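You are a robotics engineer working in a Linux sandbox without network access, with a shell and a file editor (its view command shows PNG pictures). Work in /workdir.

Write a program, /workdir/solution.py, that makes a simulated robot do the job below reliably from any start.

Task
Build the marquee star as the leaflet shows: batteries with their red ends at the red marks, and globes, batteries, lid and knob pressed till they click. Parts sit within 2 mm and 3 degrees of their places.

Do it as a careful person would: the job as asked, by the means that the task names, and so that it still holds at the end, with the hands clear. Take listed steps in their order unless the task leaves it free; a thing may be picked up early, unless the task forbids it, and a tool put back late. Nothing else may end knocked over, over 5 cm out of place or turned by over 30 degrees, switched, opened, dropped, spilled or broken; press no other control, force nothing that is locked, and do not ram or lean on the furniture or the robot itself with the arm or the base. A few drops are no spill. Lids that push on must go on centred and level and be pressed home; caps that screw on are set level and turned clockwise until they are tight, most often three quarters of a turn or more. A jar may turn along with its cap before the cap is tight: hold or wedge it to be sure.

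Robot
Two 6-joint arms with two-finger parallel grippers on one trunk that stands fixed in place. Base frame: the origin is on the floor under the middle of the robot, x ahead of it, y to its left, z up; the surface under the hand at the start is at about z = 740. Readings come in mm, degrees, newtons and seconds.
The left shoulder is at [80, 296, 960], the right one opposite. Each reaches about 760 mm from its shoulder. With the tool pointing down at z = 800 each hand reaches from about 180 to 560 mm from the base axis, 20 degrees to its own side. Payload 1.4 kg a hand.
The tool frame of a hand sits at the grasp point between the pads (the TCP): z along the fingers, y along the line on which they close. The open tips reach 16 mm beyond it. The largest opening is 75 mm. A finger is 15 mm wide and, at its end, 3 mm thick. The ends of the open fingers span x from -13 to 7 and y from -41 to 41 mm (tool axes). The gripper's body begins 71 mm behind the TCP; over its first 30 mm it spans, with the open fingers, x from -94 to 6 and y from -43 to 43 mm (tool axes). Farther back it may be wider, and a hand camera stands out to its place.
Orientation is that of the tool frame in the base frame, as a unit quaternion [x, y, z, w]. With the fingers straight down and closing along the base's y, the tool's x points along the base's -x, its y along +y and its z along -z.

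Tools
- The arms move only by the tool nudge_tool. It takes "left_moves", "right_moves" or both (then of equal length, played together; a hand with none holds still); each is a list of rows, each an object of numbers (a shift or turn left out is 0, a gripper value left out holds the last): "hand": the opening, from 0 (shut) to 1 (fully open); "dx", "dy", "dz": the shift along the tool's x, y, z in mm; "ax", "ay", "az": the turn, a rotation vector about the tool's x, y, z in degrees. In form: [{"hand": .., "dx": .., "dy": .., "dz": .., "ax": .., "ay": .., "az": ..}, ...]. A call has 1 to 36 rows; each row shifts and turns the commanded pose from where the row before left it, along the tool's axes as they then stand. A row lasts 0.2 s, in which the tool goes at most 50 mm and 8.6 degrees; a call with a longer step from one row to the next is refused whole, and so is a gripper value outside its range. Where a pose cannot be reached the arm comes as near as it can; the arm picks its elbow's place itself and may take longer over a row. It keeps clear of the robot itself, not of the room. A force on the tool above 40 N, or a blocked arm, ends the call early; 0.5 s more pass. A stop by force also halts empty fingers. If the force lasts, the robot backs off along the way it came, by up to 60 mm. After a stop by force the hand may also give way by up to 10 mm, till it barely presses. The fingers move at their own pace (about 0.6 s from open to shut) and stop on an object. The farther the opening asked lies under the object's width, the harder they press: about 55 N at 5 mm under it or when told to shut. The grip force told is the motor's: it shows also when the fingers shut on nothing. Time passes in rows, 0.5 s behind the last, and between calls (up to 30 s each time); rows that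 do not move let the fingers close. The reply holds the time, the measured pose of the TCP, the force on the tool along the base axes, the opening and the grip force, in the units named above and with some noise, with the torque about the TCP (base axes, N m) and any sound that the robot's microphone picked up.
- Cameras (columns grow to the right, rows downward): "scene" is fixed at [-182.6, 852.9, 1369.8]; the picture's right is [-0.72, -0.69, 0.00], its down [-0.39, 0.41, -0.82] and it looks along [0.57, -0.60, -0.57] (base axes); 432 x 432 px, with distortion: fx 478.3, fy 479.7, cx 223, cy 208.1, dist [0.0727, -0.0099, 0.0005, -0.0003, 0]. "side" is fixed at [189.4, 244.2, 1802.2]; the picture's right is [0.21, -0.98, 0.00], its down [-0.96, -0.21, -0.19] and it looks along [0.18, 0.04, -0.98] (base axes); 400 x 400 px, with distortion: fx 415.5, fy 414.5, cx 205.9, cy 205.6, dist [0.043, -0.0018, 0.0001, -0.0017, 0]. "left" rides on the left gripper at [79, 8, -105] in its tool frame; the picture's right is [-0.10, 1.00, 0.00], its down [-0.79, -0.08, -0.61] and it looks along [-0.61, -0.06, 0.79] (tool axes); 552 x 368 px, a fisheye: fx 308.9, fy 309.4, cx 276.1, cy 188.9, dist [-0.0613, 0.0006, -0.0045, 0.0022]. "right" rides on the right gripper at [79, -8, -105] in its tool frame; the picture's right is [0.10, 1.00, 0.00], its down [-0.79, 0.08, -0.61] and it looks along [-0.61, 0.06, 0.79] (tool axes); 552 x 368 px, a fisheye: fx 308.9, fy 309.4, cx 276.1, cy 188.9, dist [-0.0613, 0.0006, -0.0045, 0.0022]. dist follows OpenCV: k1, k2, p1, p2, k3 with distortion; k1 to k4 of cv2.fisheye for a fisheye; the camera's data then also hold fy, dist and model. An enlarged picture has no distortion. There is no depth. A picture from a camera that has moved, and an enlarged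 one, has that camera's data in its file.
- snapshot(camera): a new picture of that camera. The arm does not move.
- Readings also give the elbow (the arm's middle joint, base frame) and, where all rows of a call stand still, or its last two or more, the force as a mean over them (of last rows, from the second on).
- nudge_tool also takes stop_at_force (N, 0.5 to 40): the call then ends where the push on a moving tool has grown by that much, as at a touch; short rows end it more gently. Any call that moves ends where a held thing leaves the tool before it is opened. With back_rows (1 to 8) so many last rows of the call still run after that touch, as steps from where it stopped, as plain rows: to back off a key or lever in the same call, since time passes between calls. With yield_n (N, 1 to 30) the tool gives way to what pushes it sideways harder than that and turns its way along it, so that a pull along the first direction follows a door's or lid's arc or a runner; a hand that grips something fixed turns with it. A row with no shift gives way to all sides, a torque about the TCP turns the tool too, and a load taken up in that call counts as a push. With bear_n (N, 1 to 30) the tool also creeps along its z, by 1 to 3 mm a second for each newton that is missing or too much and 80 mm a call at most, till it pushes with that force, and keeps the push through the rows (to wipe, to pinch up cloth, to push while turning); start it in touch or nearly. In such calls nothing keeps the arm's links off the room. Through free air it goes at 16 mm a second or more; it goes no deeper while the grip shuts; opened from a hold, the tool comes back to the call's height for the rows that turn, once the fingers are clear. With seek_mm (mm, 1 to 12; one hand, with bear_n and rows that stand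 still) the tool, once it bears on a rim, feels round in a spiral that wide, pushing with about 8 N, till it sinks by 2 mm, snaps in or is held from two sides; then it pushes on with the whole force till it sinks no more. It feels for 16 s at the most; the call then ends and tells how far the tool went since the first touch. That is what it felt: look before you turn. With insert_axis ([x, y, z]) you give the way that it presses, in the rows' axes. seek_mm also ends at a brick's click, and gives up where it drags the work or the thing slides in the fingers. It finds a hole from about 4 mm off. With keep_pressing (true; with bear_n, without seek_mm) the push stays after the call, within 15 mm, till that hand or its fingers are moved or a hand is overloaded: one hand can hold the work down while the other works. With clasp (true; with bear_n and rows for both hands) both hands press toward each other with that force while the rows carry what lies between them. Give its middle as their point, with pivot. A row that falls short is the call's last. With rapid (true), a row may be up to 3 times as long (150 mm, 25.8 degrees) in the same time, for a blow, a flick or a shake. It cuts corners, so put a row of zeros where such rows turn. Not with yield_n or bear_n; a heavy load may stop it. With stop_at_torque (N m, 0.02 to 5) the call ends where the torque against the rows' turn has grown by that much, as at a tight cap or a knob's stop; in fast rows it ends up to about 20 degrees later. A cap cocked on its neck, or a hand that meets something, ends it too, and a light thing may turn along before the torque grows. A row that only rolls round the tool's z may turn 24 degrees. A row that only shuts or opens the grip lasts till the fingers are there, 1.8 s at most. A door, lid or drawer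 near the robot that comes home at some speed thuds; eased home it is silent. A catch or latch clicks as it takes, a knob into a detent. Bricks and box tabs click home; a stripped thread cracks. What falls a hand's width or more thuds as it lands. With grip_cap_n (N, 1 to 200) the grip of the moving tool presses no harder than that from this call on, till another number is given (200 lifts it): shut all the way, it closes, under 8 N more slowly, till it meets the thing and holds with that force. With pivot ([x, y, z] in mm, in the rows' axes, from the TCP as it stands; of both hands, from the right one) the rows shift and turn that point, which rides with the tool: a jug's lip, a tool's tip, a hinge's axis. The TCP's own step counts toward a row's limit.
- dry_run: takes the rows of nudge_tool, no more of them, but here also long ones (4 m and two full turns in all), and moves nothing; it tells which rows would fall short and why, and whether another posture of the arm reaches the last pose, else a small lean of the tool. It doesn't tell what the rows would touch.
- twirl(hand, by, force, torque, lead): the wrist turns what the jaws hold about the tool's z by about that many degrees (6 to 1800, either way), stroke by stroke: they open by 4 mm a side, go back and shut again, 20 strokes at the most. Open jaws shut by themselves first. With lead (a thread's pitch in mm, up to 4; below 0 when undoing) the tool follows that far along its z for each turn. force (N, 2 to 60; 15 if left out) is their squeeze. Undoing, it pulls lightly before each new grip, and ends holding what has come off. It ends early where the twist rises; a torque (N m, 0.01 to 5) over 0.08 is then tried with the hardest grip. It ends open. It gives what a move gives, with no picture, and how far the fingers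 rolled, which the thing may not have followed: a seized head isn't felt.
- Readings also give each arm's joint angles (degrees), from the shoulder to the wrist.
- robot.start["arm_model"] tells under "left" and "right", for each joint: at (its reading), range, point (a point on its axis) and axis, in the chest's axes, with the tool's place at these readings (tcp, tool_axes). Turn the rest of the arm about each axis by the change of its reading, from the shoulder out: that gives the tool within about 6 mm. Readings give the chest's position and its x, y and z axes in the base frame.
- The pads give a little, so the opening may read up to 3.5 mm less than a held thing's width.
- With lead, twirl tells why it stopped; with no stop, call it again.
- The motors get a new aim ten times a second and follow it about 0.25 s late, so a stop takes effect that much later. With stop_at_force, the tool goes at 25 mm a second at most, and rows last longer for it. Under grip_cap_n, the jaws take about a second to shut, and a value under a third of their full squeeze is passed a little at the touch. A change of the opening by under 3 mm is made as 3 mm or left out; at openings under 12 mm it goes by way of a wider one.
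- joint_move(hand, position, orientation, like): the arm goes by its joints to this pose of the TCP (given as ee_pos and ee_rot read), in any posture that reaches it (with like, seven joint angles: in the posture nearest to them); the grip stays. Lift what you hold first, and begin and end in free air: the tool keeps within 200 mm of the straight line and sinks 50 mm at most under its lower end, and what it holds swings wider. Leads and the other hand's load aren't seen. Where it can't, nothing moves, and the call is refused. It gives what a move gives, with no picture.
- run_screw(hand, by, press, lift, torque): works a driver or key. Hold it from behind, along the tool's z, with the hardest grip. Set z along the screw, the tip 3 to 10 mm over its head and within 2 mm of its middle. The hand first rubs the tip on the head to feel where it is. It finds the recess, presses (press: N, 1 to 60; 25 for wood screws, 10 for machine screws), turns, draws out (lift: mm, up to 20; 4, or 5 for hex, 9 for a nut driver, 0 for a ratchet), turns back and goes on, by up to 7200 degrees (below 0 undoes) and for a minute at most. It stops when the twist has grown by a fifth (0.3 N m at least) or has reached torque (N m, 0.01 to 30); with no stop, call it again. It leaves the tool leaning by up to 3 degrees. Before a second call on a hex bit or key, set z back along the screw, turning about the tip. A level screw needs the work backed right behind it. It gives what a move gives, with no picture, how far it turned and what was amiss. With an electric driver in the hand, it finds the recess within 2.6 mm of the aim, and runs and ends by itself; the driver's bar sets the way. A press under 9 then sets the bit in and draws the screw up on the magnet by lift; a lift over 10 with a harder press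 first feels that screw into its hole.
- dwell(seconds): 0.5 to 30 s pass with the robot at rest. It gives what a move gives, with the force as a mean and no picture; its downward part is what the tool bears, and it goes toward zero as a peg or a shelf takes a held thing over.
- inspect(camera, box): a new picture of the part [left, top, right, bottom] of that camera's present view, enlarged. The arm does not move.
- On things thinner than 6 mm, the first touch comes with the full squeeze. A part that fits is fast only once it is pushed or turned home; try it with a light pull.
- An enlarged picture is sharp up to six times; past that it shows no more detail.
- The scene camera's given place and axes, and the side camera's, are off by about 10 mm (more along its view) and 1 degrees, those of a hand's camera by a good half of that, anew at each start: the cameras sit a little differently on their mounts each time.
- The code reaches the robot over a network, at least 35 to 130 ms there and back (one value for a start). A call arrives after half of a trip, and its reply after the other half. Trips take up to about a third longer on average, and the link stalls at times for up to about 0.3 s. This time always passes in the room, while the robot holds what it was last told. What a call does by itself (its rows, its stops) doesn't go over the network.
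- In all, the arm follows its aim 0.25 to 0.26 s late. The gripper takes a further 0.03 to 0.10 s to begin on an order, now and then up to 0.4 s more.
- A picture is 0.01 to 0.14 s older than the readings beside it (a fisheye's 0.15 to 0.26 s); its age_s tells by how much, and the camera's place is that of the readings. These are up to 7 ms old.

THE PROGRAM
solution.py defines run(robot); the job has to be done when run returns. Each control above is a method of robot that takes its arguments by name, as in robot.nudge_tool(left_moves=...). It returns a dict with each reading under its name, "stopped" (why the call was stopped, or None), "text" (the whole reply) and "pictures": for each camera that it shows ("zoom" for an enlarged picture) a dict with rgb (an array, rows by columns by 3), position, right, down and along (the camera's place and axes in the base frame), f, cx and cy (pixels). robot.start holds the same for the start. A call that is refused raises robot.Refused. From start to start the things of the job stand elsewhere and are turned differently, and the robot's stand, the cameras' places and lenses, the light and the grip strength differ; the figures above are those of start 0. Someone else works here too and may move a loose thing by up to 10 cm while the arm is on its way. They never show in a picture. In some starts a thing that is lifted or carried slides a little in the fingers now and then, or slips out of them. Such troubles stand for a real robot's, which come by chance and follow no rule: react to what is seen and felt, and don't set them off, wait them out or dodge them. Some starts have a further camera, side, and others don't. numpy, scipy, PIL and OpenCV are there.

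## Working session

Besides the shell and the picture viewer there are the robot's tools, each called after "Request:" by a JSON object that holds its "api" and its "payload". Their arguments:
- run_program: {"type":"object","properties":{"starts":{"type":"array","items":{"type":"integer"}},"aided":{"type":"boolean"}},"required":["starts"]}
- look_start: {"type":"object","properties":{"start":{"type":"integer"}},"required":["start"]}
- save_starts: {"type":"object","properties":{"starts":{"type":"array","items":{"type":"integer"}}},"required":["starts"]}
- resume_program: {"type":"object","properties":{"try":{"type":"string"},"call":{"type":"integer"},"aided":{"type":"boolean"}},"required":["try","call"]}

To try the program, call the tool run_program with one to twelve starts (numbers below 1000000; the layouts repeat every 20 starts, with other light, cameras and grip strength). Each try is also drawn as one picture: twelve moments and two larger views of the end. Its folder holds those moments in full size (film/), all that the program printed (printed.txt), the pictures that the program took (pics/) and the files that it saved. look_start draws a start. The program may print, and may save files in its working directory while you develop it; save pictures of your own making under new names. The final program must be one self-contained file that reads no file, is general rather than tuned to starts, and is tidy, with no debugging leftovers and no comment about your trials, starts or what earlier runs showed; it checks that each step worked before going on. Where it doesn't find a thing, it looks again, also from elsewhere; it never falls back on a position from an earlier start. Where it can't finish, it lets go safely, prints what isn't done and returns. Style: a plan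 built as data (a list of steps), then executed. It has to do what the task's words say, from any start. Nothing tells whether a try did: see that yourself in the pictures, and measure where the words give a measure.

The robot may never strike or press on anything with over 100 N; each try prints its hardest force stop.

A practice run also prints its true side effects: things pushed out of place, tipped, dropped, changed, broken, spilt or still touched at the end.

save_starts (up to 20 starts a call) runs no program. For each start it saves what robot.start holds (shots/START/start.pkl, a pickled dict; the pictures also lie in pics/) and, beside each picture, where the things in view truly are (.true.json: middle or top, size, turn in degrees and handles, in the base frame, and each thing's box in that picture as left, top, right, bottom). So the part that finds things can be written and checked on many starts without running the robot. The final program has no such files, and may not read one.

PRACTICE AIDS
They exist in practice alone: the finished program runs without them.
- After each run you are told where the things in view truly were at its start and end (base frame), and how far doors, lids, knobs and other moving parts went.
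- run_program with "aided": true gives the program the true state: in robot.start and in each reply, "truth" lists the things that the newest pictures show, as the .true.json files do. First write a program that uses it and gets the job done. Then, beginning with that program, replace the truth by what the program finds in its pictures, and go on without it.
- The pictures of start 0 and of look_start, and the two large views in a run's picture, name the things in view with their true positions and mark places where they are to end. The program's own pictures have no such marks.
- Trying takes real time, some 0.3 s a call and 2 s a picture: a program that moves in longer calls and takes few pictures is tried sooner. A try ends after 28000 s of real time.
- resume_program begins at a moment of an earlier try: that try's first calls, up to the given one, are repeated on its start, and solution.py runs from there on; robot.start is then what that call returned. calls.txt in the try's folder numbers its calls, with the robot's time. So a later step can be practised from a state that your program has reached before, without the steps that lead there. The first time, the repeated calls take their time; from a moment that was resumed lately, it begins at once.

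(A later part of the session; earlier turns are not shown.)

View /workdir/v/a.png

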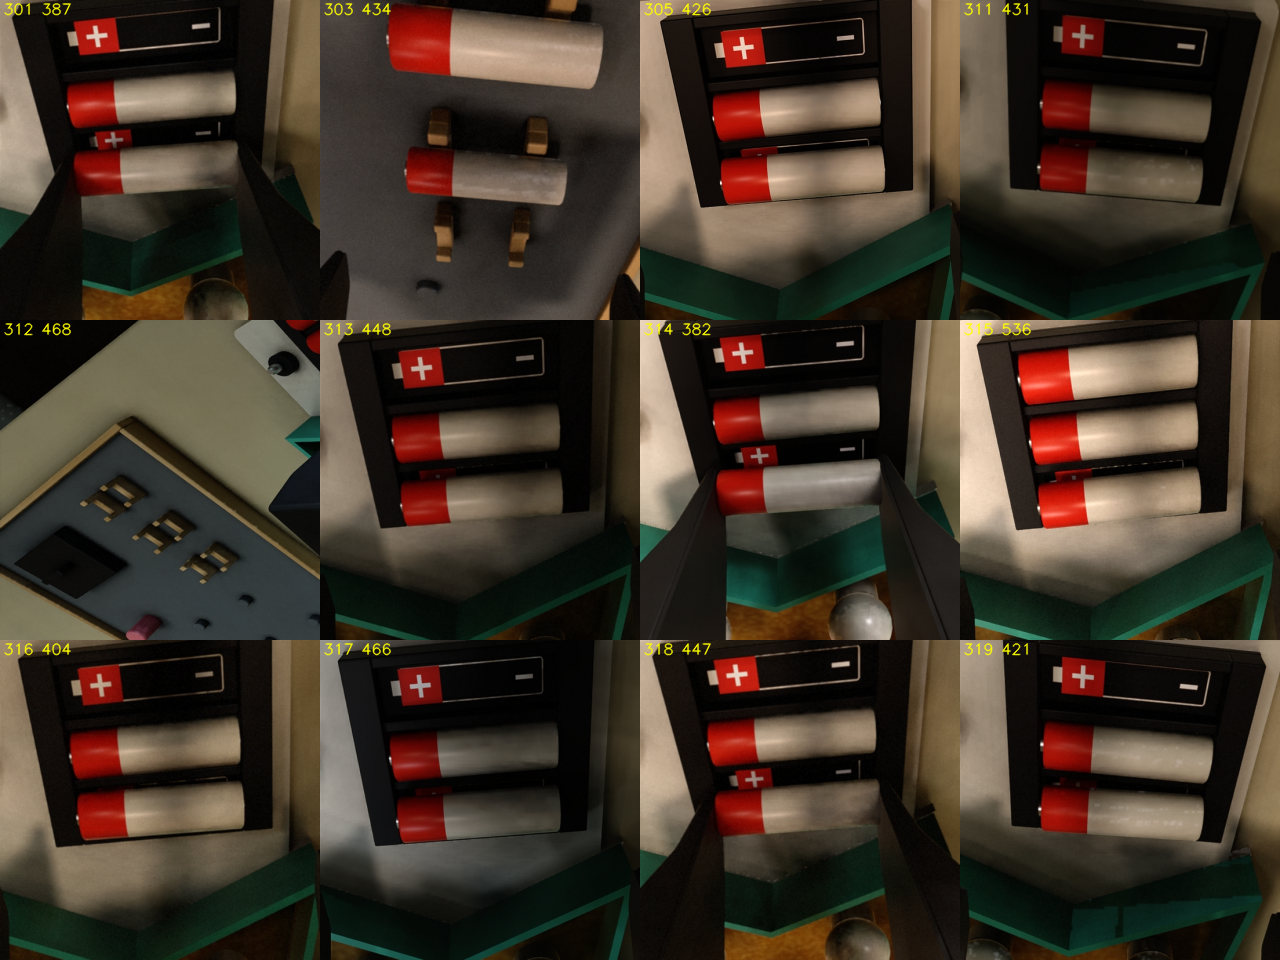

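```bash
cd /workdir && sed -n 860,1250p solution.py
```

```text
        joints = arm.joints_for(flat[left])
        room = np.minimum(arm.room(joints), arm.room(arm.joints_for(raised(flat[left], HOVER + 12))))
        left, joints, room = (a[room.min(1) > 5 * spare - 2] for a in (left, joints, room))
    if len(left):
        tight, loose = ground.gaps(flat[left], points, (1, 5))
        wide, = ground.gaps(flat[left], points[points[:, 2] < -25], (8,))
        read = tool_at(arm.name, joints - arm.bias)
        own = np.min([body_gap(read, points), body_gap(flat[left], points) + 4,
                      body_gap(raised(read, HOVER - 5), hand_points(OPEN))], 0)
        blind = np.clip(14 - body_gap(flat[left], SIGHT_LINE), 0, 20)
        steep = flat[left, 2, :3] @ unit(SIGHT_LINE[0] - SIGHT_LINE[-1])
        cost = ((tilt[left] / 35) ** 2 + 8 * np.abs(flat[left, 2, 1]) + 2 * (np.maximum(1 - room / 20, 0) ** 2).sum(1)
                + (np.maximum(70 - joints[:, 2], 0) / 13) ** 2 + 9 * np.maximum(0.55 - steep, 0) ** 2
                + 0.25 * np.clip(4 - loose, 0, 10) + 0.15 * np.clip(8 - wide, 0, 15) + 0.15 * np.maximum(15 - own, 0)
                + 0.15 * blind)
        if pressing:
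            aims = joints + arm.give(joints, -18 * UP)
            cost += 0.5 * np.clip(-body_gap(tool_at(arm.name, aims - arm.bias), points), 0, 24)
            cost += np.clip(-arm.room(aims).min(1), 0, 6)
        clear = (tight > least) & (own > 3 * spare - 3) & (ground.wrist_gap(arm, joints) > 5 + 10 * spare)
        costs[left] = np.where(clear, cost, np.inf)
        for tool in arm.failures:
            costs[left] += 3 * (np.abs((flat[left] - tool)[:, :3] / [0.2, 0.2, 0.2, 15]).max((1, 2)) < 1)
    return costs.reshape(tools.shape[:-2])


def free_spots(things, kind, ground):
    """Level places with room for a part, on a tray or on the table between the trays and the backboard."""
    supports = [apply(t.place, t.kind.points)[:, :2] for t in things if t.kind in SUPPORTS]
    sides = ConvexHull(np.concatenate(supports)).equations
    grid = np.mgrid[150:650:6, -350:350:6].reshape(2, -1).T
    grid = grid[(grid @ sides[:, :2].T + sides[:, 2]).max(1) < -kind.radius]
    floor, room = ground.under(grid), np.zeros(len(grid))
    for level in (TABLE, TABLE + FELT):
        flat = (np.abs(ground.heights[0] - level) < 1).astype(np.uint8)
        room = np.maximum(room, cv2.distanceTransform(flat, cv2.DIST_L2, 5)[cells(grid)])
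    spots, needed = [], np.linalg.norm(kind.points, axis=1).max() + 3
    for i in np.argsort(-room):
        if room[i] > needed and all(norm(grid[i] - spot[:2]) > 45 for spot in spots):
            spots.append(np.array([*grid[i], floor[i]]))
    return spots


def resting_places(kind, spots):
    if kind in GLOBES:
        attitudes = [pose([0, 0, 17.6])] + [pose([0, 0, kind.rest], rz(yaw) @ ry(90)) for yaw in range(0, 360, 45)]
    else:
        attitudes = spun((0, 0, kind.rest), np.arange(0, kind.period or 1, 30))
    return [pose(spot) @ attitude for spot in spots for attitude in attitudes]


@dataclass
class Leg:
    """One carry: the arm takes the part at one tool pose and lets it go at another, for good if it is the last."""
    arm: object
    width: float
    grasp: np.ndarray
    take: np.ndarray
    put: np.ndarray
    last: bool
    cost: float
    spare: float


def first_leg(arms, things, part, seat, spare):
    """The first leg of the easiest way to bring a part to its seat, by way of places where it is set down."""
    kind, ground = part.kind, Ground([t for t in things if t is not part])

    def holds(place, pressing=False):
        tools = place @ kind.twins[:, None] @ kind.grasps
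        costs = np.tile(kind.costs / 2, (len(arms), len(kind.twins), 1))
        for (a, arm), width in itertools.product(enumerate(arms), set(kind.widths)):
            alike = kind.widths == width
            costs[a][:, alike] += strain(arm, tools[:, alike], width + SLACK, ground, spare, pressing)
        return costs.min(1), tools[costs.argmin(1), np.arange(len(kind.grasps))]

    def set_downs(place, costs, tools):
        """A globe that is let go leaning a little rocks upright by itself."""
        if kind not in GLOBES or place[2, 2] < 0.9:
            return costs, tools
        depths, ways = np.linalg.norm(kind.grasps[:, :3, 3], axis=1), kind.grasps[:, 2, :3]
        lean = np.degrees(np.arccos(np.clip(ways @ ways.T, -1, 1)))
        extra = np.where((lean < 21) & (np.abs(depths - depths[:, None]) < 0.1), (lean / 14) ** 2, np.inf)
        total = costs[:, None] + extra
        return total.min(2), np.take_along_axis(tools, total.argmin(2)[..., None, None], 1)

    (start, takes), (end, puts) = holds(part.place), holds(seat, kind.small)
    total, last = start + 1.5 * end, True
    if total.min() > 3.5 and np.isfinite(start).any() and kind.small:
        places = resting_places(kind, free_spots(things, kind, ground))
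        again = [holds(place) for place in places]
        down = [set_downs(place, *hold) for place, hold in zip(places, again)]
        taking, putting = (np.array([costs.ravel() for costs, _ in table]) for table in (again, down))
        remaining = 3 + (taking + 1.5 * end.ravel()).min(1) if places else []
        onward = [3 + (costs + putting + remaining[:, None]).min() for costs in taking]
        for place, (costs, tools), rest in zip(places, down, np.minimum(remaining, onward)):
            by_way = start + costs + rest + 0.003 * norm(place[:3, 3] - part.position)
            if by_way.min() < total.min():
                total, puts, last = by_way, tools, False
    a, g = np.unravel_index(total.argmin(), total.shape)
    return Leg(arms[a], kind.widths[g], kind.grasps[g], takes[a, g], puts[a, g], last, total[a, g], spare)


# ----------------------------------------------------------------------------
# An arm. Its joints are soft and stick, so rows are worked out joint by joint
# ----------------------------------------------------------------------------

EMPTY = 1.0                                                    # an opening that holds nothing
TOUCH = 4.0                                                    # a force (N) that friction doesn't account for
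DEAD_BAND = np.array([0.25, 0.65, 0.4, 0.35, 0.38, 0.35])      # degrees that a moving joint trails its aim
STIFFNESS = np.array([1200, 1100, 1200, 400, 200, 200])        # N mm a degree
ARCHES = [np.zeros(6)] + [size * np.array(way) for size in (2, 4, 7, 10, 14, 20, 28)
                          for way in ([0, -1, 0, 1, 0, 0], [0, 0, -1.5, 1.5, 0, 0])]
PARKED = np.array([-55, 5, 105, 70, 90, 0])


class Trouble(Exception):
    """Something did not go as planned; the step begins again with a look."""


def camera_of(picture):
    axes = np.array([picture[axis] for axis in ('right', 'down', 'along')]).T
    return pose(picture['position'], Rotation.from_matrix(axes).as_matrix())


class Arm:
    """bias is what the true joint angles have over their readings, shift how far the whole arm then lies off,
    trim what its height errs beyond that where it is now, and mount the camera's pose in the tool's frame."""

    def __init__(self, robot, name):
        self.robot, self.name, self.bias, self.shift, self.load = robot, name, np.zeros(6), np.zeros(3), None
        self.sightings, self.fingertips, self.failures, self.trim, self.clicks = [], [], [], 0.0, 0
        self.read(robot.start)
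        self.aim = self.readings.copy()
        self.lens = View(robot.start['pictures'][name])
        self.mount = self.told_mount = inv(self.tool) @ camera_of(robot.start['pictures'][name])

    @property
    def joints(self):
        return self.readings + self.bias

    @property
    def tool(self):
        return self.tool_at(self.joints)

    @property
    def camera(self):
        return self.tool @ self.mount

    def tool_at(self, joints):
        return shifted(tool_at(self.name, joints), self.shift + self.trim * UP)

    def joints_for(self, tool):
        return joints_for(self.name, shifted(tool, -self.shift - self.trim * UP))

    def room(self, joints):
        return np.minimum(joints - JOINT_LIMITS[0], JOINT_LIMITS[1] - joints) - np.abs(self.bias)

    def read(self, reply):
        angles = np.delete(reply[f'{self.name}_joint angles'], 2)
        J, miss = jacobian(self.name, angles), reply[f'{self.name}_ee_pos'] - tool_at(self.name, angles)[:3, 3]
        self.readings = angles + J.T @ np.linalg.solve(J @ J.T + 11 * np.eye(3), miss) + sag(angles)
        self.width = reply[f'{self.name}_width']
        self.force = np.array(reply.get(f'{self.name}_mean force', reply[f'{self.name}_wrist_force']))
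        if self.load:
            part, grasp = self.load
            part.place = self.tool @ inv(grasp)

    def call(self, control, **arguments):
        try:
            reply = getattr(self.robot, control)(**arguments)
        except self.robot.Refused as refusal:
            raise Trouble(f'a call was refused: {refusal}') from refusal
        heard = reply['text'].partition('heard:')[2]
        self.clicks += 'snap' in heard or 'click' in heard
        return reply

    def follow(self, path, width=None):
        """Play one row for each set of joint angles."""
        if self.room(np.array(path)).min() < min(self.room(self.joints).min(), 0) - 6:
            raise Trouble('the arm cannot reach there')
        aims = np.vstack([self.aim, np.array(path) - self.bias])
        rows = [dict(zip(('dx', 'dy', 'dz', 'ax', 'ay', 'az'), untwist(inv(a) @ b).tolist()))
                for a, b in itertools.pairwise(tool_at(self.name, aims - sag(aims)))]
        if width is not None:
            rows[0]['hand'] = float(np.clip(width / OPEN, 0, 1))
        for first in range(0, len(rows), 36):
            reply = self.call('nudge_tool', **{f'{self.name}_moves': rows[first:first + 36]})
            self.read(reply)
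            short = re.search(r'out of reach.*?row (\d+)', reply['text'])
            if reply['stopped'] or short:
                pushing = not reply['stopped'] and norm(self.force) > TOUCH
                self.aim = aims[first + int(short[1]) - 1] if pushing else self.readings.copy()
                raise Trouble(reply['stopped'] or 'the arm fell short')
        self.aim = aims[-1]

    def hold(self, rows=2, width=None):
        self.follow([self.aim + self.bias] * rows, width)

    def steps(self, corners, pace):
        """Rows from the present aim through some joint angles, none longer than pace (mm)."""
        path = []
        for a, b in itertools.pairwise([self.aim + self.bias, *corners]):
            tools = self.tool_at(np.linspace(a, b, 9))
            longest = max(max(norm(B[:3, 3] - A[:3, 3]), 5.5 * turn_between(A, B))
                          for A, B in itertools.pairwise(tools))
            path += list(np.linspace(a, b, int(np.ceil(8 * longest / pace - 0.01)) + 1)[1:])
        return path

    def way(self, goal, ground):
        """Rows to some joint angles by the lowest arch that clears everything."""
        points = hand_points(self.width)
        if self.load:
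            part, grasp = self.load
            points = np.r_[points, apply(inv(grasp), part.kind.points)]
        arches = []
        for arch in ARCHES:
            corners = [self.joints, self.joints + arch, goal + arch, goal]
            path = np.concatenate([np.linspace(a, b, n) for (a, b), n in zip(itertools.pairwise(corners), (4, 60, 4))])
            tools, room = self.tool_at(path), self.room(path).min(1)
            gaps = np.minimum(ground.gaps(tools, points, (14,))[0], ground.wrist_gap(self, path))
            slack = [gaps[end] + 0.3 * np.linalg.norm(tools[:, :3, 3] - tools[end, :3, 3], axis=1) for end in (0, -1)]
            own = body_gap(tool_at(self.name, path - self.bias), points)
            faults = [(np.minimum(np.minimum(*slack), 20) - 4 - gaps).max(), min(own[0], own[-1], 14) - 3 - own.min(),
                      5 * (min(room[0], room[-1], 0) - 1 - room.min())]
            arches.append((np.maximum(faults, 0).sum(), corners))
            if arches[-1][0] == 0:
                break
        return self.steps(min(arches, key=lambda arch: arch[0])[1][1:], 30 if self.load else 44)

    def travel(self, goal, ground, width=None):
        self.trim = 0.0
        self.follow(self.way(goal, ground) + [goal] * 3, width)
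        self.aim = self.readings + np.clip(self.aim - self.readings, -DEAD_BAND, DEAD_BAND)

    def descent(self, tool, height):
        """The joint angles along a plumb line down to a pose, and the lead that keeps the joints moving there."""
        heights = np.r_[np.arange(height, 9, -9), np.arange(min(height, 9), 0, -3), 0]
        line = self.joints_for(np.array([raised(tool, h) for h in heights]))
        side = np.where(self.joints_for(raised(tool, 4)) - line[-1] > 1e-6, -1, 1)
        return line, side * DEAD_BAND

    def approach(self, tool, height, ground=None, width=None):
        """Come down on a pose from a height, with a run-up, so that each joint always arrives from the same side."""
        line, lead = self.descent(tool, height)
        run_up = line[-1] - np.sign(lead) * np.maximum(np.sign(lead) * (line[-1] - line[0]), 0.6)
        path = self.way(run_up - lead, ground) if ground else self.steps([run_up - lead], 20)
        path += [run_up - lead, run_up + lead, (run_up + line[0]) / 2 + lead, *(line + lead), line[-1] + lead]
        self.follow(path + [path[-1]], width)
        if self.miss(tool)[2] > 3 and self.force[2] > TOUCH:
            raise Trouble('something is in the way of the hand')
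        lag = self.aim - self.readings - lead
        self.aim = self.aim - (1.0 if ground else 0.6) * lag

    def miss(self, tool, point=(0, 0, 0)):
        """By how much a point that rides with the tool is off from where it would be at that pose."""
        return apply(self.tool, point) - apply(tool, point)

    def settle(self, tool, height, within, point=(0, 0, 0), width=None, again=8, tries=5, limit=4):
        """Approach a pose till the hand has come to rest close enough to it."""
        for attempt in range(tries):
            self.approach(tool, height if attempt == 0 else again, width=width)
            miss = self.miss(tool, point)
            if max(norm(miss[:2]), 0.5 * abs(miss[2])) < within * (1 + 0.25 * attempt):
                return
        if norm(miss) > limit:
            raise Trouble('the hand does not get to its place')

    def plumb(self, height, width=None):
        """Go straight up or down from where the hand is."""
        start, moved = self.joints, np.array([0, 1, 1, 1, 0, 0], bool)
        heights = np.linspace(0, 1, int(abs(height) / 6) + 3) ** (1.5 if height > 0 else 1) * height
        line = self.joints_for(np.array([raised(self.tool, h) for h in heights]))
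        lead = np.sign(line[1] - start) * DEAD_BAND
        path = np.where(moved, line + lead, self.aim + self.bias)
        self.follow([*self.steps([path[0]], 20), *path[1:], path[-1]], width)

    def slide(self, shift):
        goal = self.joints_for(shifted(self.tool, shift))
        goal += DEAD_BAND * np.sign(goal - self.joints)
        self.follow([*self.steps([goal], 4), goal])
        self.bear(0)

    def touch(self):
        """Go on down in short steps till the hand no longer follows."""
        for _ in range(5):
            before = self.tool[2, 3]
            self.plumb(-7)
            if before - self.tool[2, 3] < 3:
                return

    def give(self, joints, force, point=(0, 0, 0)):
        """How far the joints' aims must lie ahead for a force (N, base axes) at a point that rides with the tool."""
        angles = np.degrees(force @ jacobian(self.name, joints, point)) / STIFFNESS
        return angles + DEAD_BAND * np.tanh(angles / DEAD_BAND)

    def bear(self, force, point=(0, 0, 0)):
        """Push down with a force (N), or relax if it is nought."""
        goal = self.joints + self.give(self.joints, -force * UP, point)
        self.follow([*self.steps([goal], 6 if force else 18), goal, goal])

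    def press(self, point, forces, floor=-np.inf, ceiling=np.inf):
        """Push down harder and harder till a click is heard, as long as the point stays between two heights.

        Tells whether the point bore all the forces without either happening.
        """
        clicks, borne = self.clicks, None
        with contextlib.suppress(Trouble):
            for force in forces:
                self.bear(force, point)
                if self.clicks > clicks or not floor < apply(self.tool, point)[2] < ceiling:
                    break
                borne = force
        self.bear(0)
        return borne == forces[-1]

    def grip(self, width):
        self.hold(5, width)

    def picture(self, points=None):
        """A picture from the hand, enlarged on some points if given, and its camera's pose."""
        if points is None:
            return View(self.call('snapshot', camera=self.name)['pictures'][self.name]), self.camera
        pixels = self.lens.project(apply(inv(self.camera), points))
        low, high = (np.clip(end, 0, self.lens.size) for end in (pixels.min(0), pixels.max(0)))
        least = 45 * self.lens.focal[0] / norm(np.mean(points, 0) - self.camera[:3, 3])
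        half = np.clip(max((high - low).max() / 2, least), 46, self.lens.size / 2)
        middle = np.clip((low + high) / 2, half, self.lens.size - half)
        box = np.r_[middle - half, middle + half].astype(int).tolist()
        return View(self.call('inspect', camera=self.name, box=box)['pictures']['zoom']), self.camera


# ----------------------------------------------------------------------------
# Finding the things, and learning how the arms err
# ----------------------------------------------------------------------------

STOCK = {BOARD: 1, LEAFLET: 1, TRAY: 2, LINER: 1, RIM: 1, BATTERY: 3, LID: 1, PINK_GLOBE: 2, WHITE_GLOBE: 3, KNOB: 1,
         SHIRT: 1}
PARTS = [kind for kind in STOCK if len(kind.grasps)]
LOOKALIKES = {TRAY: spun((0, 0, 0), (0, 90)), LEAFLET: np.array([pose([x, 0, 0]) for x in range(-72, 73, 24)])}
NEAR_EDGE = 165.0
SEARCH_GRID = np.mgrid[150:700:30, -570:810:30, TABLE:TABLE + 1].reshape(3, -1).T
TIPS = np.array([[0, -OPEN / 2, 14], [0, OPEN / 2, 14]])
BOARD_MARKS = np.array([(*at, 12) for at in (*SOCKETS, *SLOTS, SHAFT, *(polar(100, a) for a in STAR_POINTS))])
ARM_SPREAD = np.array([0.5, 0.7, 0.7, 3.5, 2.0, 2.5, 1.5, 1.5, 1.5, 5, 5, 7, 0.6, 0.6, 0.6])
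TILTS, BEARINGS = np.mgrid[0:181:3, 0:360:3].reshape(2, -1)
AXES = Rotation.from_euler('yz', np.c_[TILTS, BEARINGS], degrees=True).apply(UP)
ODDITY = np.where((TILTS > 12) & (TILTS < 72), 9, 0.25 * np.minimum(np.minimum(2 * TILTS, np.abs(TILTS - 90)), 24))
HOME = np.array([0, 12, 87, 75, 95, 10])        # the posture in which an arm's TCP is where it is read
STEPS = np.r_[np.eye(3), -np.eye(3)]


def around(points, margin):
    return np.concatenate([points + margin * step for step in STEPS])


def hand_mask(arm):
    """Where the open hand hides the view of its own camera."""
    return cover(arm.lens, hand_bodies(inv(arm.mount), OPEN))


def covered(arm, points):
    """The share of some points that the open hand hides from its own camera."""
    rays = np.array([unit(point) for point in apply(inv(arm.camera), points)])
    return (cast(hand_bodies(inv(arm.mount), OPEN), rays) >= 0).mean()


def lookouts(arm, ground):
    """Joint angles at which the hand is high and free."""
    tools = np.array([pose([*SHOULDERS[arm.name][:2] + polar(reach, bearing), z], rz(bearing + yaw) @ ry(lean) @ DOWN)
                      for reach in (230, 300, 380, 450) for bearing in range(-60, 61, 20) for z in (850, 940)
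                      for yaw in (-90, -45, 0, 45, 90) for lean in (15, -10, -35, -60)])
    joints, points = arm.joints_for(tools), hand_points(OPEN)
    lowest = (tools[:, 2, :3] @ points.T).min(1) + tools[:, 2, 3]
    return joints[(arm.room(joints).min(1) > 5) & (ground.gaps(tools, points, (25,))[0] > 25)
                  & (ground.wrist_gap(arm, joints) > 50) & (body_gap(tools, points) > 25) & (lowest > TABLE + 80)]


def sights(arm, joints, points):
    """How well each point is seen from each set of joint angles, from 0 to 1."""
    cameras = arm.tool_at(joints) @ arm.mount
    lines = points - cameras[:, None, :3, 3]
    local, distance = lines @ cameras[:, :3, :3], np.linalg.norm(lines, axis=2)
    pixels = arm.lens.project(local)
    seen = arm.lens.holds(pixels, 15)
    seen[seen] = ~hand_mask(arm)[tuple(pixels[seen].astype(int).T[::-1])]
    steep, central = -lines[..., 2] / distance, local[..., 2] / distance
    return seen * np.minimum(280 / distance, 1) ** 2 * np.clip(3 * steep - 1.3, 0, 1) * np.clip(3 * central - 1.5, 0, 1)


def calibrate(arms, board):
```

```bash
cd /workdir && sed -n 1250,1630p solution.py
```

```text
def calibrate(arms, board):
    """Fit the arms' biases and mounts, and the backboard's place, to what the cameras saw. Gives that place."""
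    def errors(x):
        for arm, own in zip(arms, x[3:].reshape(2, -1)):
            read, true = tool_at(arm.name, HOME + np.array([0 * own[:6], own[:6]]))[:, :3, 3]
            yield arm, own[:6], read - true + own[6:9], arm.told_mount @ twist(own[9:])

    def misses(x):
        middle, parts = pose([0, -40, 0]), [x[3:] / np.tile(ARM_SPREAD, 2)]
        back = inv(board @ pose([*x[:2], 0], rz(x[2])) @ middle)
        for arm, bias, shift, mount in errors(x):
            parts += [untwist(back @ pose(shift) @ tool_at(arm.name, readings + bias) @ mount @ seen @ middle)
                      / [0.8, 0.8, 0.8, 0.3, 0.3, 0.2] for readings, seen in arm.sightings]
            parts += [(apply(mount, seen) - TIPS).ravel() / 0.4 for seen in arm.fingertips]
        return np.concatenate(parts)

    result = least_squares(misses, least_squares(misses, np.zeros(33)).x, loss='soft_l1', f_scale=2.0)
    for arm, bias, shift, mount in errors(result.x):
        arm.bias, arm.shift, arm.mount = bias, shift, mount
    return board @ pose([*result.x[:2], 0], rz(result.x[2]))


def convincing(kind, fit, expected=False):
    """Whether enough of a thing's outline was seen, and in its colour. Less will do where it is expected."""
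    share, length = {SHIRT: (0.38, 2), LEAFLET: (0.7, 1.2), RIM: (0.65, 2), TRAY: (0.85, 2.6),
                     WHITE_GLOBE: (0.76, 3), BATTERY: (0.7, 3.5)}.get(kind, (0.7, 3))
    length -= max(expected, 0.7 * (kind.small and fit.share > 0.9))
    tint = {LID: 0.24, LINER: 1.1}.get(kind, 0.3 if kind.small else 0.6)
    return (fit.share > share - 0.07 * expected and fit.length > length * kind.radius
            and fit.hue_miss < tint + 0.15 * expected)


def plain(kind):
    """The solids by which a thing is sought: of a globe only the ball, since its neck may point anywhere."""
    return kind.solids[:1] if kind in GLOBES else kind.solids


def lying(centre, tilt, bearing):
    return pose(centre, rz(bearing) @ ry(tilt))


def levelled(place, height):
    return pose([*place[:2, 3], height], rz(heading(place[:3, 0])))


class Bench:
    """The two arms and what they have found."""

    def __init__(self, robot):
        self.arms, self.things, self.cleared = [Arm(robot, name) for name in SIDES], [], False
        self.lost = []      # the things that are no longer where they were last seen
        self.odds = {kind: np.ones(len(SEARCH_GRID)) for kind in STOCK}      # where a missing thing may yet lie

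    def found(self, *kinds):
        return [thing for thing in self.things if thing.kind in kinds]

    def seated(self):
        return [thing for thing in self.things if thing.seat is not None]

    def loose(self, kind):
        return [thing for thing in self.found(kind) if thing.seat is None]

    def strays(self, kind):
        return [thing for thing in self.loose(kind) if self.on_board(thing.position)]

    def missing(self, kinds):
        return [kind for kind in kinds if len(self.found(kind)) < STOCK[kind]]

    @property
    def board(self):
        return self.found(BOARD)[0]

    def ground(self, but=None):
        """Till the leaflet has been looked for, the far half of the table counts as taken."""
        held = [arm.load[0] for arm in self.arms if arm.load]
        things = [thing for thing in self.things if thing not in held and thing is not but]
        return Ground(things if self.cleared else things + [Thing(FAR_HALF, pose([0, 0, TABLE]))])

    def use(self, arm):
        """Only one arm works at a time; the other waits at its own side."""
        for other in self.arms:
            if other is not arm and np.abs(other.joints - PARKED).max() > 8:
                other.travel(PARKED, self.ground(), OPEN)
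        return arm

    def fit(self, arm, shot, solids, guess, spread, reach, but=(), axes=np.eye(3)):
        others = [t.body for t in self.things if t not in but] + hand_bodies(arm.tool, arm.width) + [PLINTH_BODY]
        fit = Fit(*shot, solids, guess, spread, others, reach, axes)
        if 0.3 < fit.share < 0.8:
            again = Fit(*shot, solids, fit.place, spread, others, reach / 2, axes)
            fit = again if again.support > fit.support else fit
        return fit

    def fit_globe(self, arm, shot, kind, guess, reach, but):
        """First the ball, then the way its neck points, from this picture and what was known before."""
        ball = max((self.fit(arm, shot, plain(kind), shifted(guess, step), [reach, reach, 3, 1, 1, 1], reach, but)
                    for step in reach * STEPS[:5] * [1, 1, 0]), key=lambda fit: fit.support)
        centre, (view, camera) = ball.place[:3, 3], shot
        nearer = [t.body for t in self.things if t not in but and t.kind.small
                  and norm(t.position - camera[:3, 3]) < norm(centre - camera[:3, 3])]
        nearer += hand_bodies(arm.tool, arm.width)
        hidden = cover(view, [(solids, inv(camera) @ place) for solids, place in nearer])
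        necks = neck_evidence(view, apply(inv(camera), centre), kind.solids[0].paint, AXES @ camera[:3, :3], hidden)
        for known in but:
            earlier = 10 * np.exp(16 * (AXES @ known.place[:3, 2] - 1)) if known.necks is None else known.necks
            necks += np.maximum(earlier - earlier.max(), -14)
        best = np.argmax(necks - ODDITY)
        guess = lying(centre, TILTS[best] * (TILTS[best] > 15), BEARINGS[best])
        fit = self.fit(arm, shot, kind.solids, guess, [2, 2, 2, 1, 1, 1], 2, but)
        fit.place, fit.necks = pose(fit.place[:3, 3], guess[:3, :3]), necks
        fit.share = max(fit.share, (fit.share + ball.share) / 2)
        return fit

    def on_tray(self, point):
        return any((np.abs(apply(inv(tray.place), point)[:2]) < (127, 137)).all() for tray in self.found(TRAY))

    def on_board(self, point):
        return Ground([self.board]).under(point) > TABLE + 1

    def level(self, kind, place):
        """The height at which a part's origin rests there."""
        point = place[:3, 3]
        floor = TABLE + FELT * self.on_tray(point)
        if self.on_board(point):
            floor = Ground([self.board, *self.seated()]).under(point, 3)
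        elif kind is LINER and self.on_tray(point):
            return min((floor + 20, floor + 26), key=lambda height: abs(height - point[2]))
        elif kind is BATTERY and self.on_tray(point):
            cradles = [at for holder in self.found(HOLDERS) for at in apply(holder.place, np.c_[CRADLES, [20] * 3])]
            floor += 7 * (not cradles or any(norm(at - point) < 15 for at in cradles))
        return floor + (NECK_END if kind in GLOBES and place[2, 2] > 0.9 else kind.rest)

    def rested(self, kind, place, camera):
        """A place moved along the line of sight to the height at which such a thing would lie there."""
        if kind in FIXTURES:
            return levelled(place, TABLE)
        line = place[:3, 3] - camera[:3, 3]
        return shifted(place, line * (self.level(kind, place) - place[2, 3]) / line[2])

    def fit_resting(self, arm, shot, kind, guess, reach, but=()):
        if kind in GLOBES:
            return self.fit_globe(arm, shot, kind, guess, reach, but)
        height, tilt = {LINER: (4, 4), BATTERY: (4, 2), LEAFLET: (1, 1), SHIRT: (5, 1)}.get(kind, (2, 1))
        return self.fit(arm, shot, kind.solids, guess, [reach, reach, height, tilt, tilt, 10], reach, but)

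    def candidates(self, arm, shot, kind):
        """Places in a whole picture at which a thing of this kind may lie."""
        if kind is LEAFLET:
            return [self.board.place @ pose([0, y, 0], rz(yaw)) for y in range(130, 260, 25) for yaw in (-8, 0, 8)]
        floors = {'table': TABLE}
        if kind not in (*SUPPORTS, SHIRT):
            floors['felt'] = TABLE + FELT + {LINER: 23, BATTERY: 7}.get(kind, 0)
        if kind.small and self.seated():
            floors['gold'] = TABLE + 14
        hidden, count = hand_mask(arm), 14 if kind.small else 4
        return [place for backdrop, floor in floors.items()
                for place in scan(*shot, plain(kind), kind.period, floor + kind.rest, backdrop, hidden, count)
                if place[0, 3] > NEAR_EDGE]

    def taken(self, kind, place, camera):
        """Whether something known already accounts for what is seen at a place."""
        if not kind.small:
            rivals = self.found(kind, *SUPPORTS) if kind in (*SUPPORTS, SHIRT) else self.found(kind)
            return any(norm(t.position - place[:3, 3]) < 170 for t in rivals)
        rivals = [t for t in self.things if t.kind.small or t.kind in (LEAFLET, SHIRT)]
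        bodies = [(t.kind.solids, shifted(t.place, -camera[:3, 3])) for t in rivals]
        marks = [t.position for t in self.things if t.kind.small or t.kind is LINER]
        marks += [] if self.seated() else list(apply(self.board.place, BOARD_MARKS[:9]))
        middle = apply(place, [0, 0, 0 if kind.rest else 8])
        return (cast(bodies, unit(middle - camera[:3, 3])[None])[0] >= 0
                or min(norm((mark - middle)[:2]) for mark in marks) < 13)

    def examine(self, arm, wanted):
        """Take a picture, and check on an enlarged one whatever looks like a thing that is still missing."""
        shot = arm.picture()
        for kind in self.missing(wanted):
            reach, solids = np.clip(kind.radius / 5, 5, 22), plain(kind)
            height = 12 if kind is BOARD and not arm.sightings else 3
            fits = [self.fit(arm, shot, solids, place, [reach, reach, height, height / 4, height / 4, 10], reach)
                    for place in self.candidates(arm, shot, kind) if not self.taken(kind, place, shot[1])]
            tried = []
            for rough in sorted(fits, key=lambda fit: -fit.support):
                at = rough.place[:3, 3]
                if (rough.share > (0.35 if kind is SHIRT else 0.5) and rough.length > 1.5 * kind.radius
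                        and rough.hue_miss < 0.5 and len(tried) < 3 and self.missing([kind])
                        and all(norm(at - other) > 10 for other in tried) and not self.taken(kind, rough.place, shot[1])
                        and not self.confirm(arm, kind, rough.place)):
                    tried.append(at)

    def confirm(self, arm, kind, place):
        """A part that is half hidden or barely stands out is not taken for found, but calls for another look.

        Off the trays the lid must stand out well, since dark floor beyond the table's edge can look like it.
        """
        shot = arm.picture(around(apply(place, kind.points[kind.points[:, 2] < 100]), 14))
        if kind not in FIXTURES:
            place = self.rested(kind, place @ pose(R=ry(90 * (kind in GLOBES))), shot[1])
        guesses = place @ LOOKALIKES.get(kind, np.eye(4)[None])
        fit = max((self.fit_resting(arm, shot, kind, guess, np.clip(kind.radius / 10, 4, 14)) for guess in guesses),
                  key=lambda fit: fit.support)
        plausible = kind is not LID or fit.share > 0.86 or self.on_tray(fit.place[:3, 3])
        good = plausible and convincing(kind, fit)
        good = good and not (kind.small and covered(arm, apply(fit.place, kind.points)) > 0.2)
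        if good:
            self.things.append(Thing(kind, self.rested(kind, fit.place, shot[1])))
            self.things[-1].necks = fit.necks
        elif plausible and kind.small and fit.share > 0.66 and fit.hue_miss < 0.3:
            self.odds[kind][np.linalg.norm(SEARCH_GRID - fit.place[:3, 3], axis=1).argmin()] += 15
        return good

    def search(self, wanted, middles, spread, looks):
        """Look from wherever the most is left to see round some middles, till all that is wanted is found."""
        likely = np.exp(-0.5 * (((SEARCH_GRID[:, :2] - np.reshape(middles, (-1, 1, 2))) / spread) ** 2).sum(2)).max(0)
        visited = []
        while self.missing(wanted) and len(visited) < looks:
            options, ground = [], self.ground()
            weights = likely * np.max([self.odds[kind] for kind in self.missing(wanted)], 0)
            for arm in self.arms:
                joints = lookouts(arm, ground)
                seen = sights(arm, joints, SEARCH_GRID)
                worth = seen @ weights / (1 + np.abs(joints - arm.joints).max(1) / 500)
                for earlier in (at for who, at in visited if who is arm):
                    worth *= 1 - 0.8 * np.exp(-np.abs(joints - earlier).max(1) / 30)
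                options.append((worth.max(), arm, joints[worth.argmax()], seen[worth.argmax()]))
            _, arm, joints, seen = max(options, key=lambda option: option[0])
            self.use(arm).travel(joints, ground, OPEN)
            for kind in wanted:
                self.odds[kind] *= 1 - 0.85 * seen * np.minimum(self.odds[kind], 1) ** 0.25
            self.examine(arm, wanted)
            visited.append((arm, joints))

    def learn(self, arm):
        """Look at the backboard and the fingertips from several sides to learn where the hand truly is."""
        joints = lookouts(arm, self.ground())
        seen = sights(arm, joints, apply(self.board.place, BOARD_MARKS)).mean(1)
        joints, apart = joints[seen > 0.5 * seen.max()], 1e3 * seen[seen > 0.5 * seen.max()] / seen.max()
        for _ in range(11):
            goal = joints[apart.argmax()]
            apart = np.minimum(apart, np.linalg.norm((joints - goal) * [1, 1, 1, 1, 1, 0.5], axis=1))
            self.use(arm).approach(arm.tool_at(goal), 9, self.ground(), OPEN)
            doubt = (30, 16, 10)[min(len(arm.sightings), 2)]
            shot = arm.picture(around(apply(self.board.place, BOARD_MARKS), doubt + 10))
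            fit = max((self.fit(arm, shot, BOARD.solids, shifted(self.board.place, step), [30, 30, 30, 4, 4, 4], doubt,
                                [self.board]) for step in doubt / 3 * STEPS), key=lambda fit: fit.support)
            if fit.share < 0.7 or fit.length < 450:
                continue
            arm.sightings.append((arm.readings, inv(arm.camera) @ fit.place))
            if len(arm.sightings) > 1 and len(arm.fingertips) < 2:
                arm.fingertips += self.fingertips(arm)
            self.board.place = calibrate(self.arms, self.board.place)
            if len(arm.sightings) >= 6 and arm.fingertips:
                return
        raise Trouble(f'the {arm.name} camera gets no clear view of the backboard and the fingertips')

    def fingertips(self, arm):
        """Where the open fingertips are in the camera's frame; nothing if they don't stand out."""
        solids = [Solid(s.points + [0, side * arm.width / 2, 0], s.paint, s.traced)
                  for side in (-1, 1) for s in FINGERS[side]]
        shot, others = arm.picture(around(apply(arm.tool, TIPS), 16)), [t.body for t in self.things]
        fit = max((Fit(*shot, solids, arm.tool @ pose(step), [8, 8, 8, 1, 1, 2], others, 10, arm.tool[:3, :3])
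                   for step in 4 * STEPS), key=lambda fit: fit.support)
        return [apply(inv(arm.camera) @ fit.place, TIPS)] if fit.share > 0.8 else []

    def survey(self):
        """Find everything afresh."""
        self.things, self.cleared = [], False
        for kind in STOCK:
            self.odds[kind][:] = 1
        for arm in self.arms:
            arm.sightings = []
            if self.missing([BOARD]):
                self.examine(arm, [BOARD])
        self.search([BOARD], (400, 150), (200, 250), 8)
        if self.missing([BOARD]):
            raise Trouble('the backboard is not in sight')
        for arm in self.arms:
            self.learn(arm)
        self.search([LEAFLET], apply(self.board.place, [0, 190, 0])[:2], (40, 170), 5)
        self.cleared = True
        self.search([TRAY], self.board.position[:2], (120, 420), 10)
        trays = np.array([tray.position[:2] for tray in self.found(TRAY)])
        self.search(PARTS, trays if len(trays) else self.board.position[:2], (110, 130), 10)
        self.furnish()

    def furnish(self):
        """The holders lie in the tray that has the batteries; a shirt matters only near a part off the trays."""
        batteries = np.array([thing.position[:2] for thing in self.found(BATTERY)]).reshape(-1, 1, 2)
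        for place in (tray.place @ twin for tray in self.found(TRAY) for twin in TRAY.twins):
            cradles = apply(place, [(*at, 0) for at in CRADLES])[:, :2]
            if (np.linalg.norm(batteries - cradles, axis=2) < 10).sum() >= 2:
                self.things.append(Thing(HOLDERS, place))
        for tray in self.found(TRAY):
            if any(norm(tray.position - rim.position) < 60 for rim in self.found(RIM)):
                self.things.append(Thing(STAND, tray.place))
        strays = [part.position[:2] for part in self.things if part.kind.small and not self.on_tray(part.position)]
        if strays:
            self.search([SHIRT], max(strays, key=lambda at: norm(at - self.board.position[:2])), (120, 120), 1)


# ----------------------------------------------------------------------------
# Handling the parts
# ----------------------------------------------------------------------------

ELBOW_ROOM = 230.0      # how far ahead of the robot the lowest slot should lie for the hand and its camera
FARTHEST_DRAW = 40.0    # how far the backboard may be moved for that
PRESSES = (4, 8, 13, 18, 23, 28)
GUESSES = ((-0.4, 0), (-1.3, 0), (0.8, 0), (-0.4, 1.3), (-0.4, -1.3), (-2.3, 0), (1.9, 0))  # along and across the sight


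def aligned(kind, tool, held, goal):
    """The tool pose nearest to a given one at which a part, so held, lies at its goal."""
    R = (tool @ held)[:3, :3]
    R = swing(R[:, 2], goal[:3, 2]) @ R
    if kind.period:
        spin = heading(goal[:3, :3].T @ R[:, 0])
        R = goal[:3, :3] @ rz(spin - wrap(spin, kind.period))
    return pose(goal[:3, 3], R) @ inv(held)


def close(A, B, within):
    return max(norm(A[:3, 3] - B[:3, 3]), turn_between(A, B)) < within


def easiest(arms, tools, width, ground, extra=0.0):
    """The arm and the tool pose, out of many, that cost the least."""
    costs = np.array([strain(arm, tools, width, ground, 0, True) + extra
                      + np.abs(arm.joints_for(tools) - arm.joints).max(1) / 50 for arm in arms])
    if np.isinf(costs.min()):
        raise Trouble('no hand can get there')
    a, best = np.unravel_index(costs.argmin(), costs.shape)
    return arms[a], tools[best]


class Builder(Bench):
    def __init__(self, robot):
        super().__init__(robot)
        self.done, self.drawn = [], 0.0

    def move_board(self, place):
        self.board.place = place
        for thing in self.seated():
            thing.place = place @ thing.seat

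    def forget(self, thing):
        if thing is not self.board:
            self.things.remove(thing)
        self.lost.append(thing)
        self.odds[thing.kind][:] = 1

    def hover(self, arm, tool, width=None):
        if not close(raised(tool, HOVER), arm.tool, 60):
            arm.trim = 0.0
        self.use(arm).approach(raised(tool, HOVER), 9, self.ground(), width)

    def fit_board(self, arm):
        """Fit the backboard with all that is on it: where it was, or else anywhere near."""
        solids = BOARD.solids + [solid.moved(thing.seat) for thing in self.seated() for solid in thing.kind.solids]
        guess, own = levelled(self.board.place, TABLE), [self.board, *self.seated()]
        shot = arm.picture(around(apply(guess, BOARD_MARKS), 15))
        fit = self.fit(arm, shot, solids, guess, [6, 6, 3, 0.7, 0.7, 2], 6, own)
        if fit.share < 0.72 and fit.length > 150:
            shot = arm.picture()
            places = [guess] + scan(*shot, solids, 360, TABLE, 'table', hand_mask(arm), 4)
            wide = max((self.fit(arm, shot, solids, place, [20, 20, 3, 0.7, 0.7, 8], 20, own) for place in places
                        if norm(place[:3, 3] - guess[:3, 3]) < 150), key=lambda fit: fit.support)
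            if wide.share > max(fit.share + 0.1, 0.7) and wide.length > 300:
                shot = arm.picture(around(apply(wide.place, BOARD_MARKS), 15))
                fit = self.fit(arm, shot, solids, wide.place, [4, 4, 3, 0.7, 0.7, 2], 4, own)
        return fit

    def sight_board(self, arm):
        fit = self.fit_board(arm)
        if fit.length > 150:
            if fit.share < 0.6:
                self.forget(self.board)
                raise Trouble('the backboard is not where it was')
            self.move_board(fit.place)

    def find_board(self):
        for arm, rank in itertools.product(self.arms, (0, 15)):
            joints = lookouts(arm, self.ground())
```

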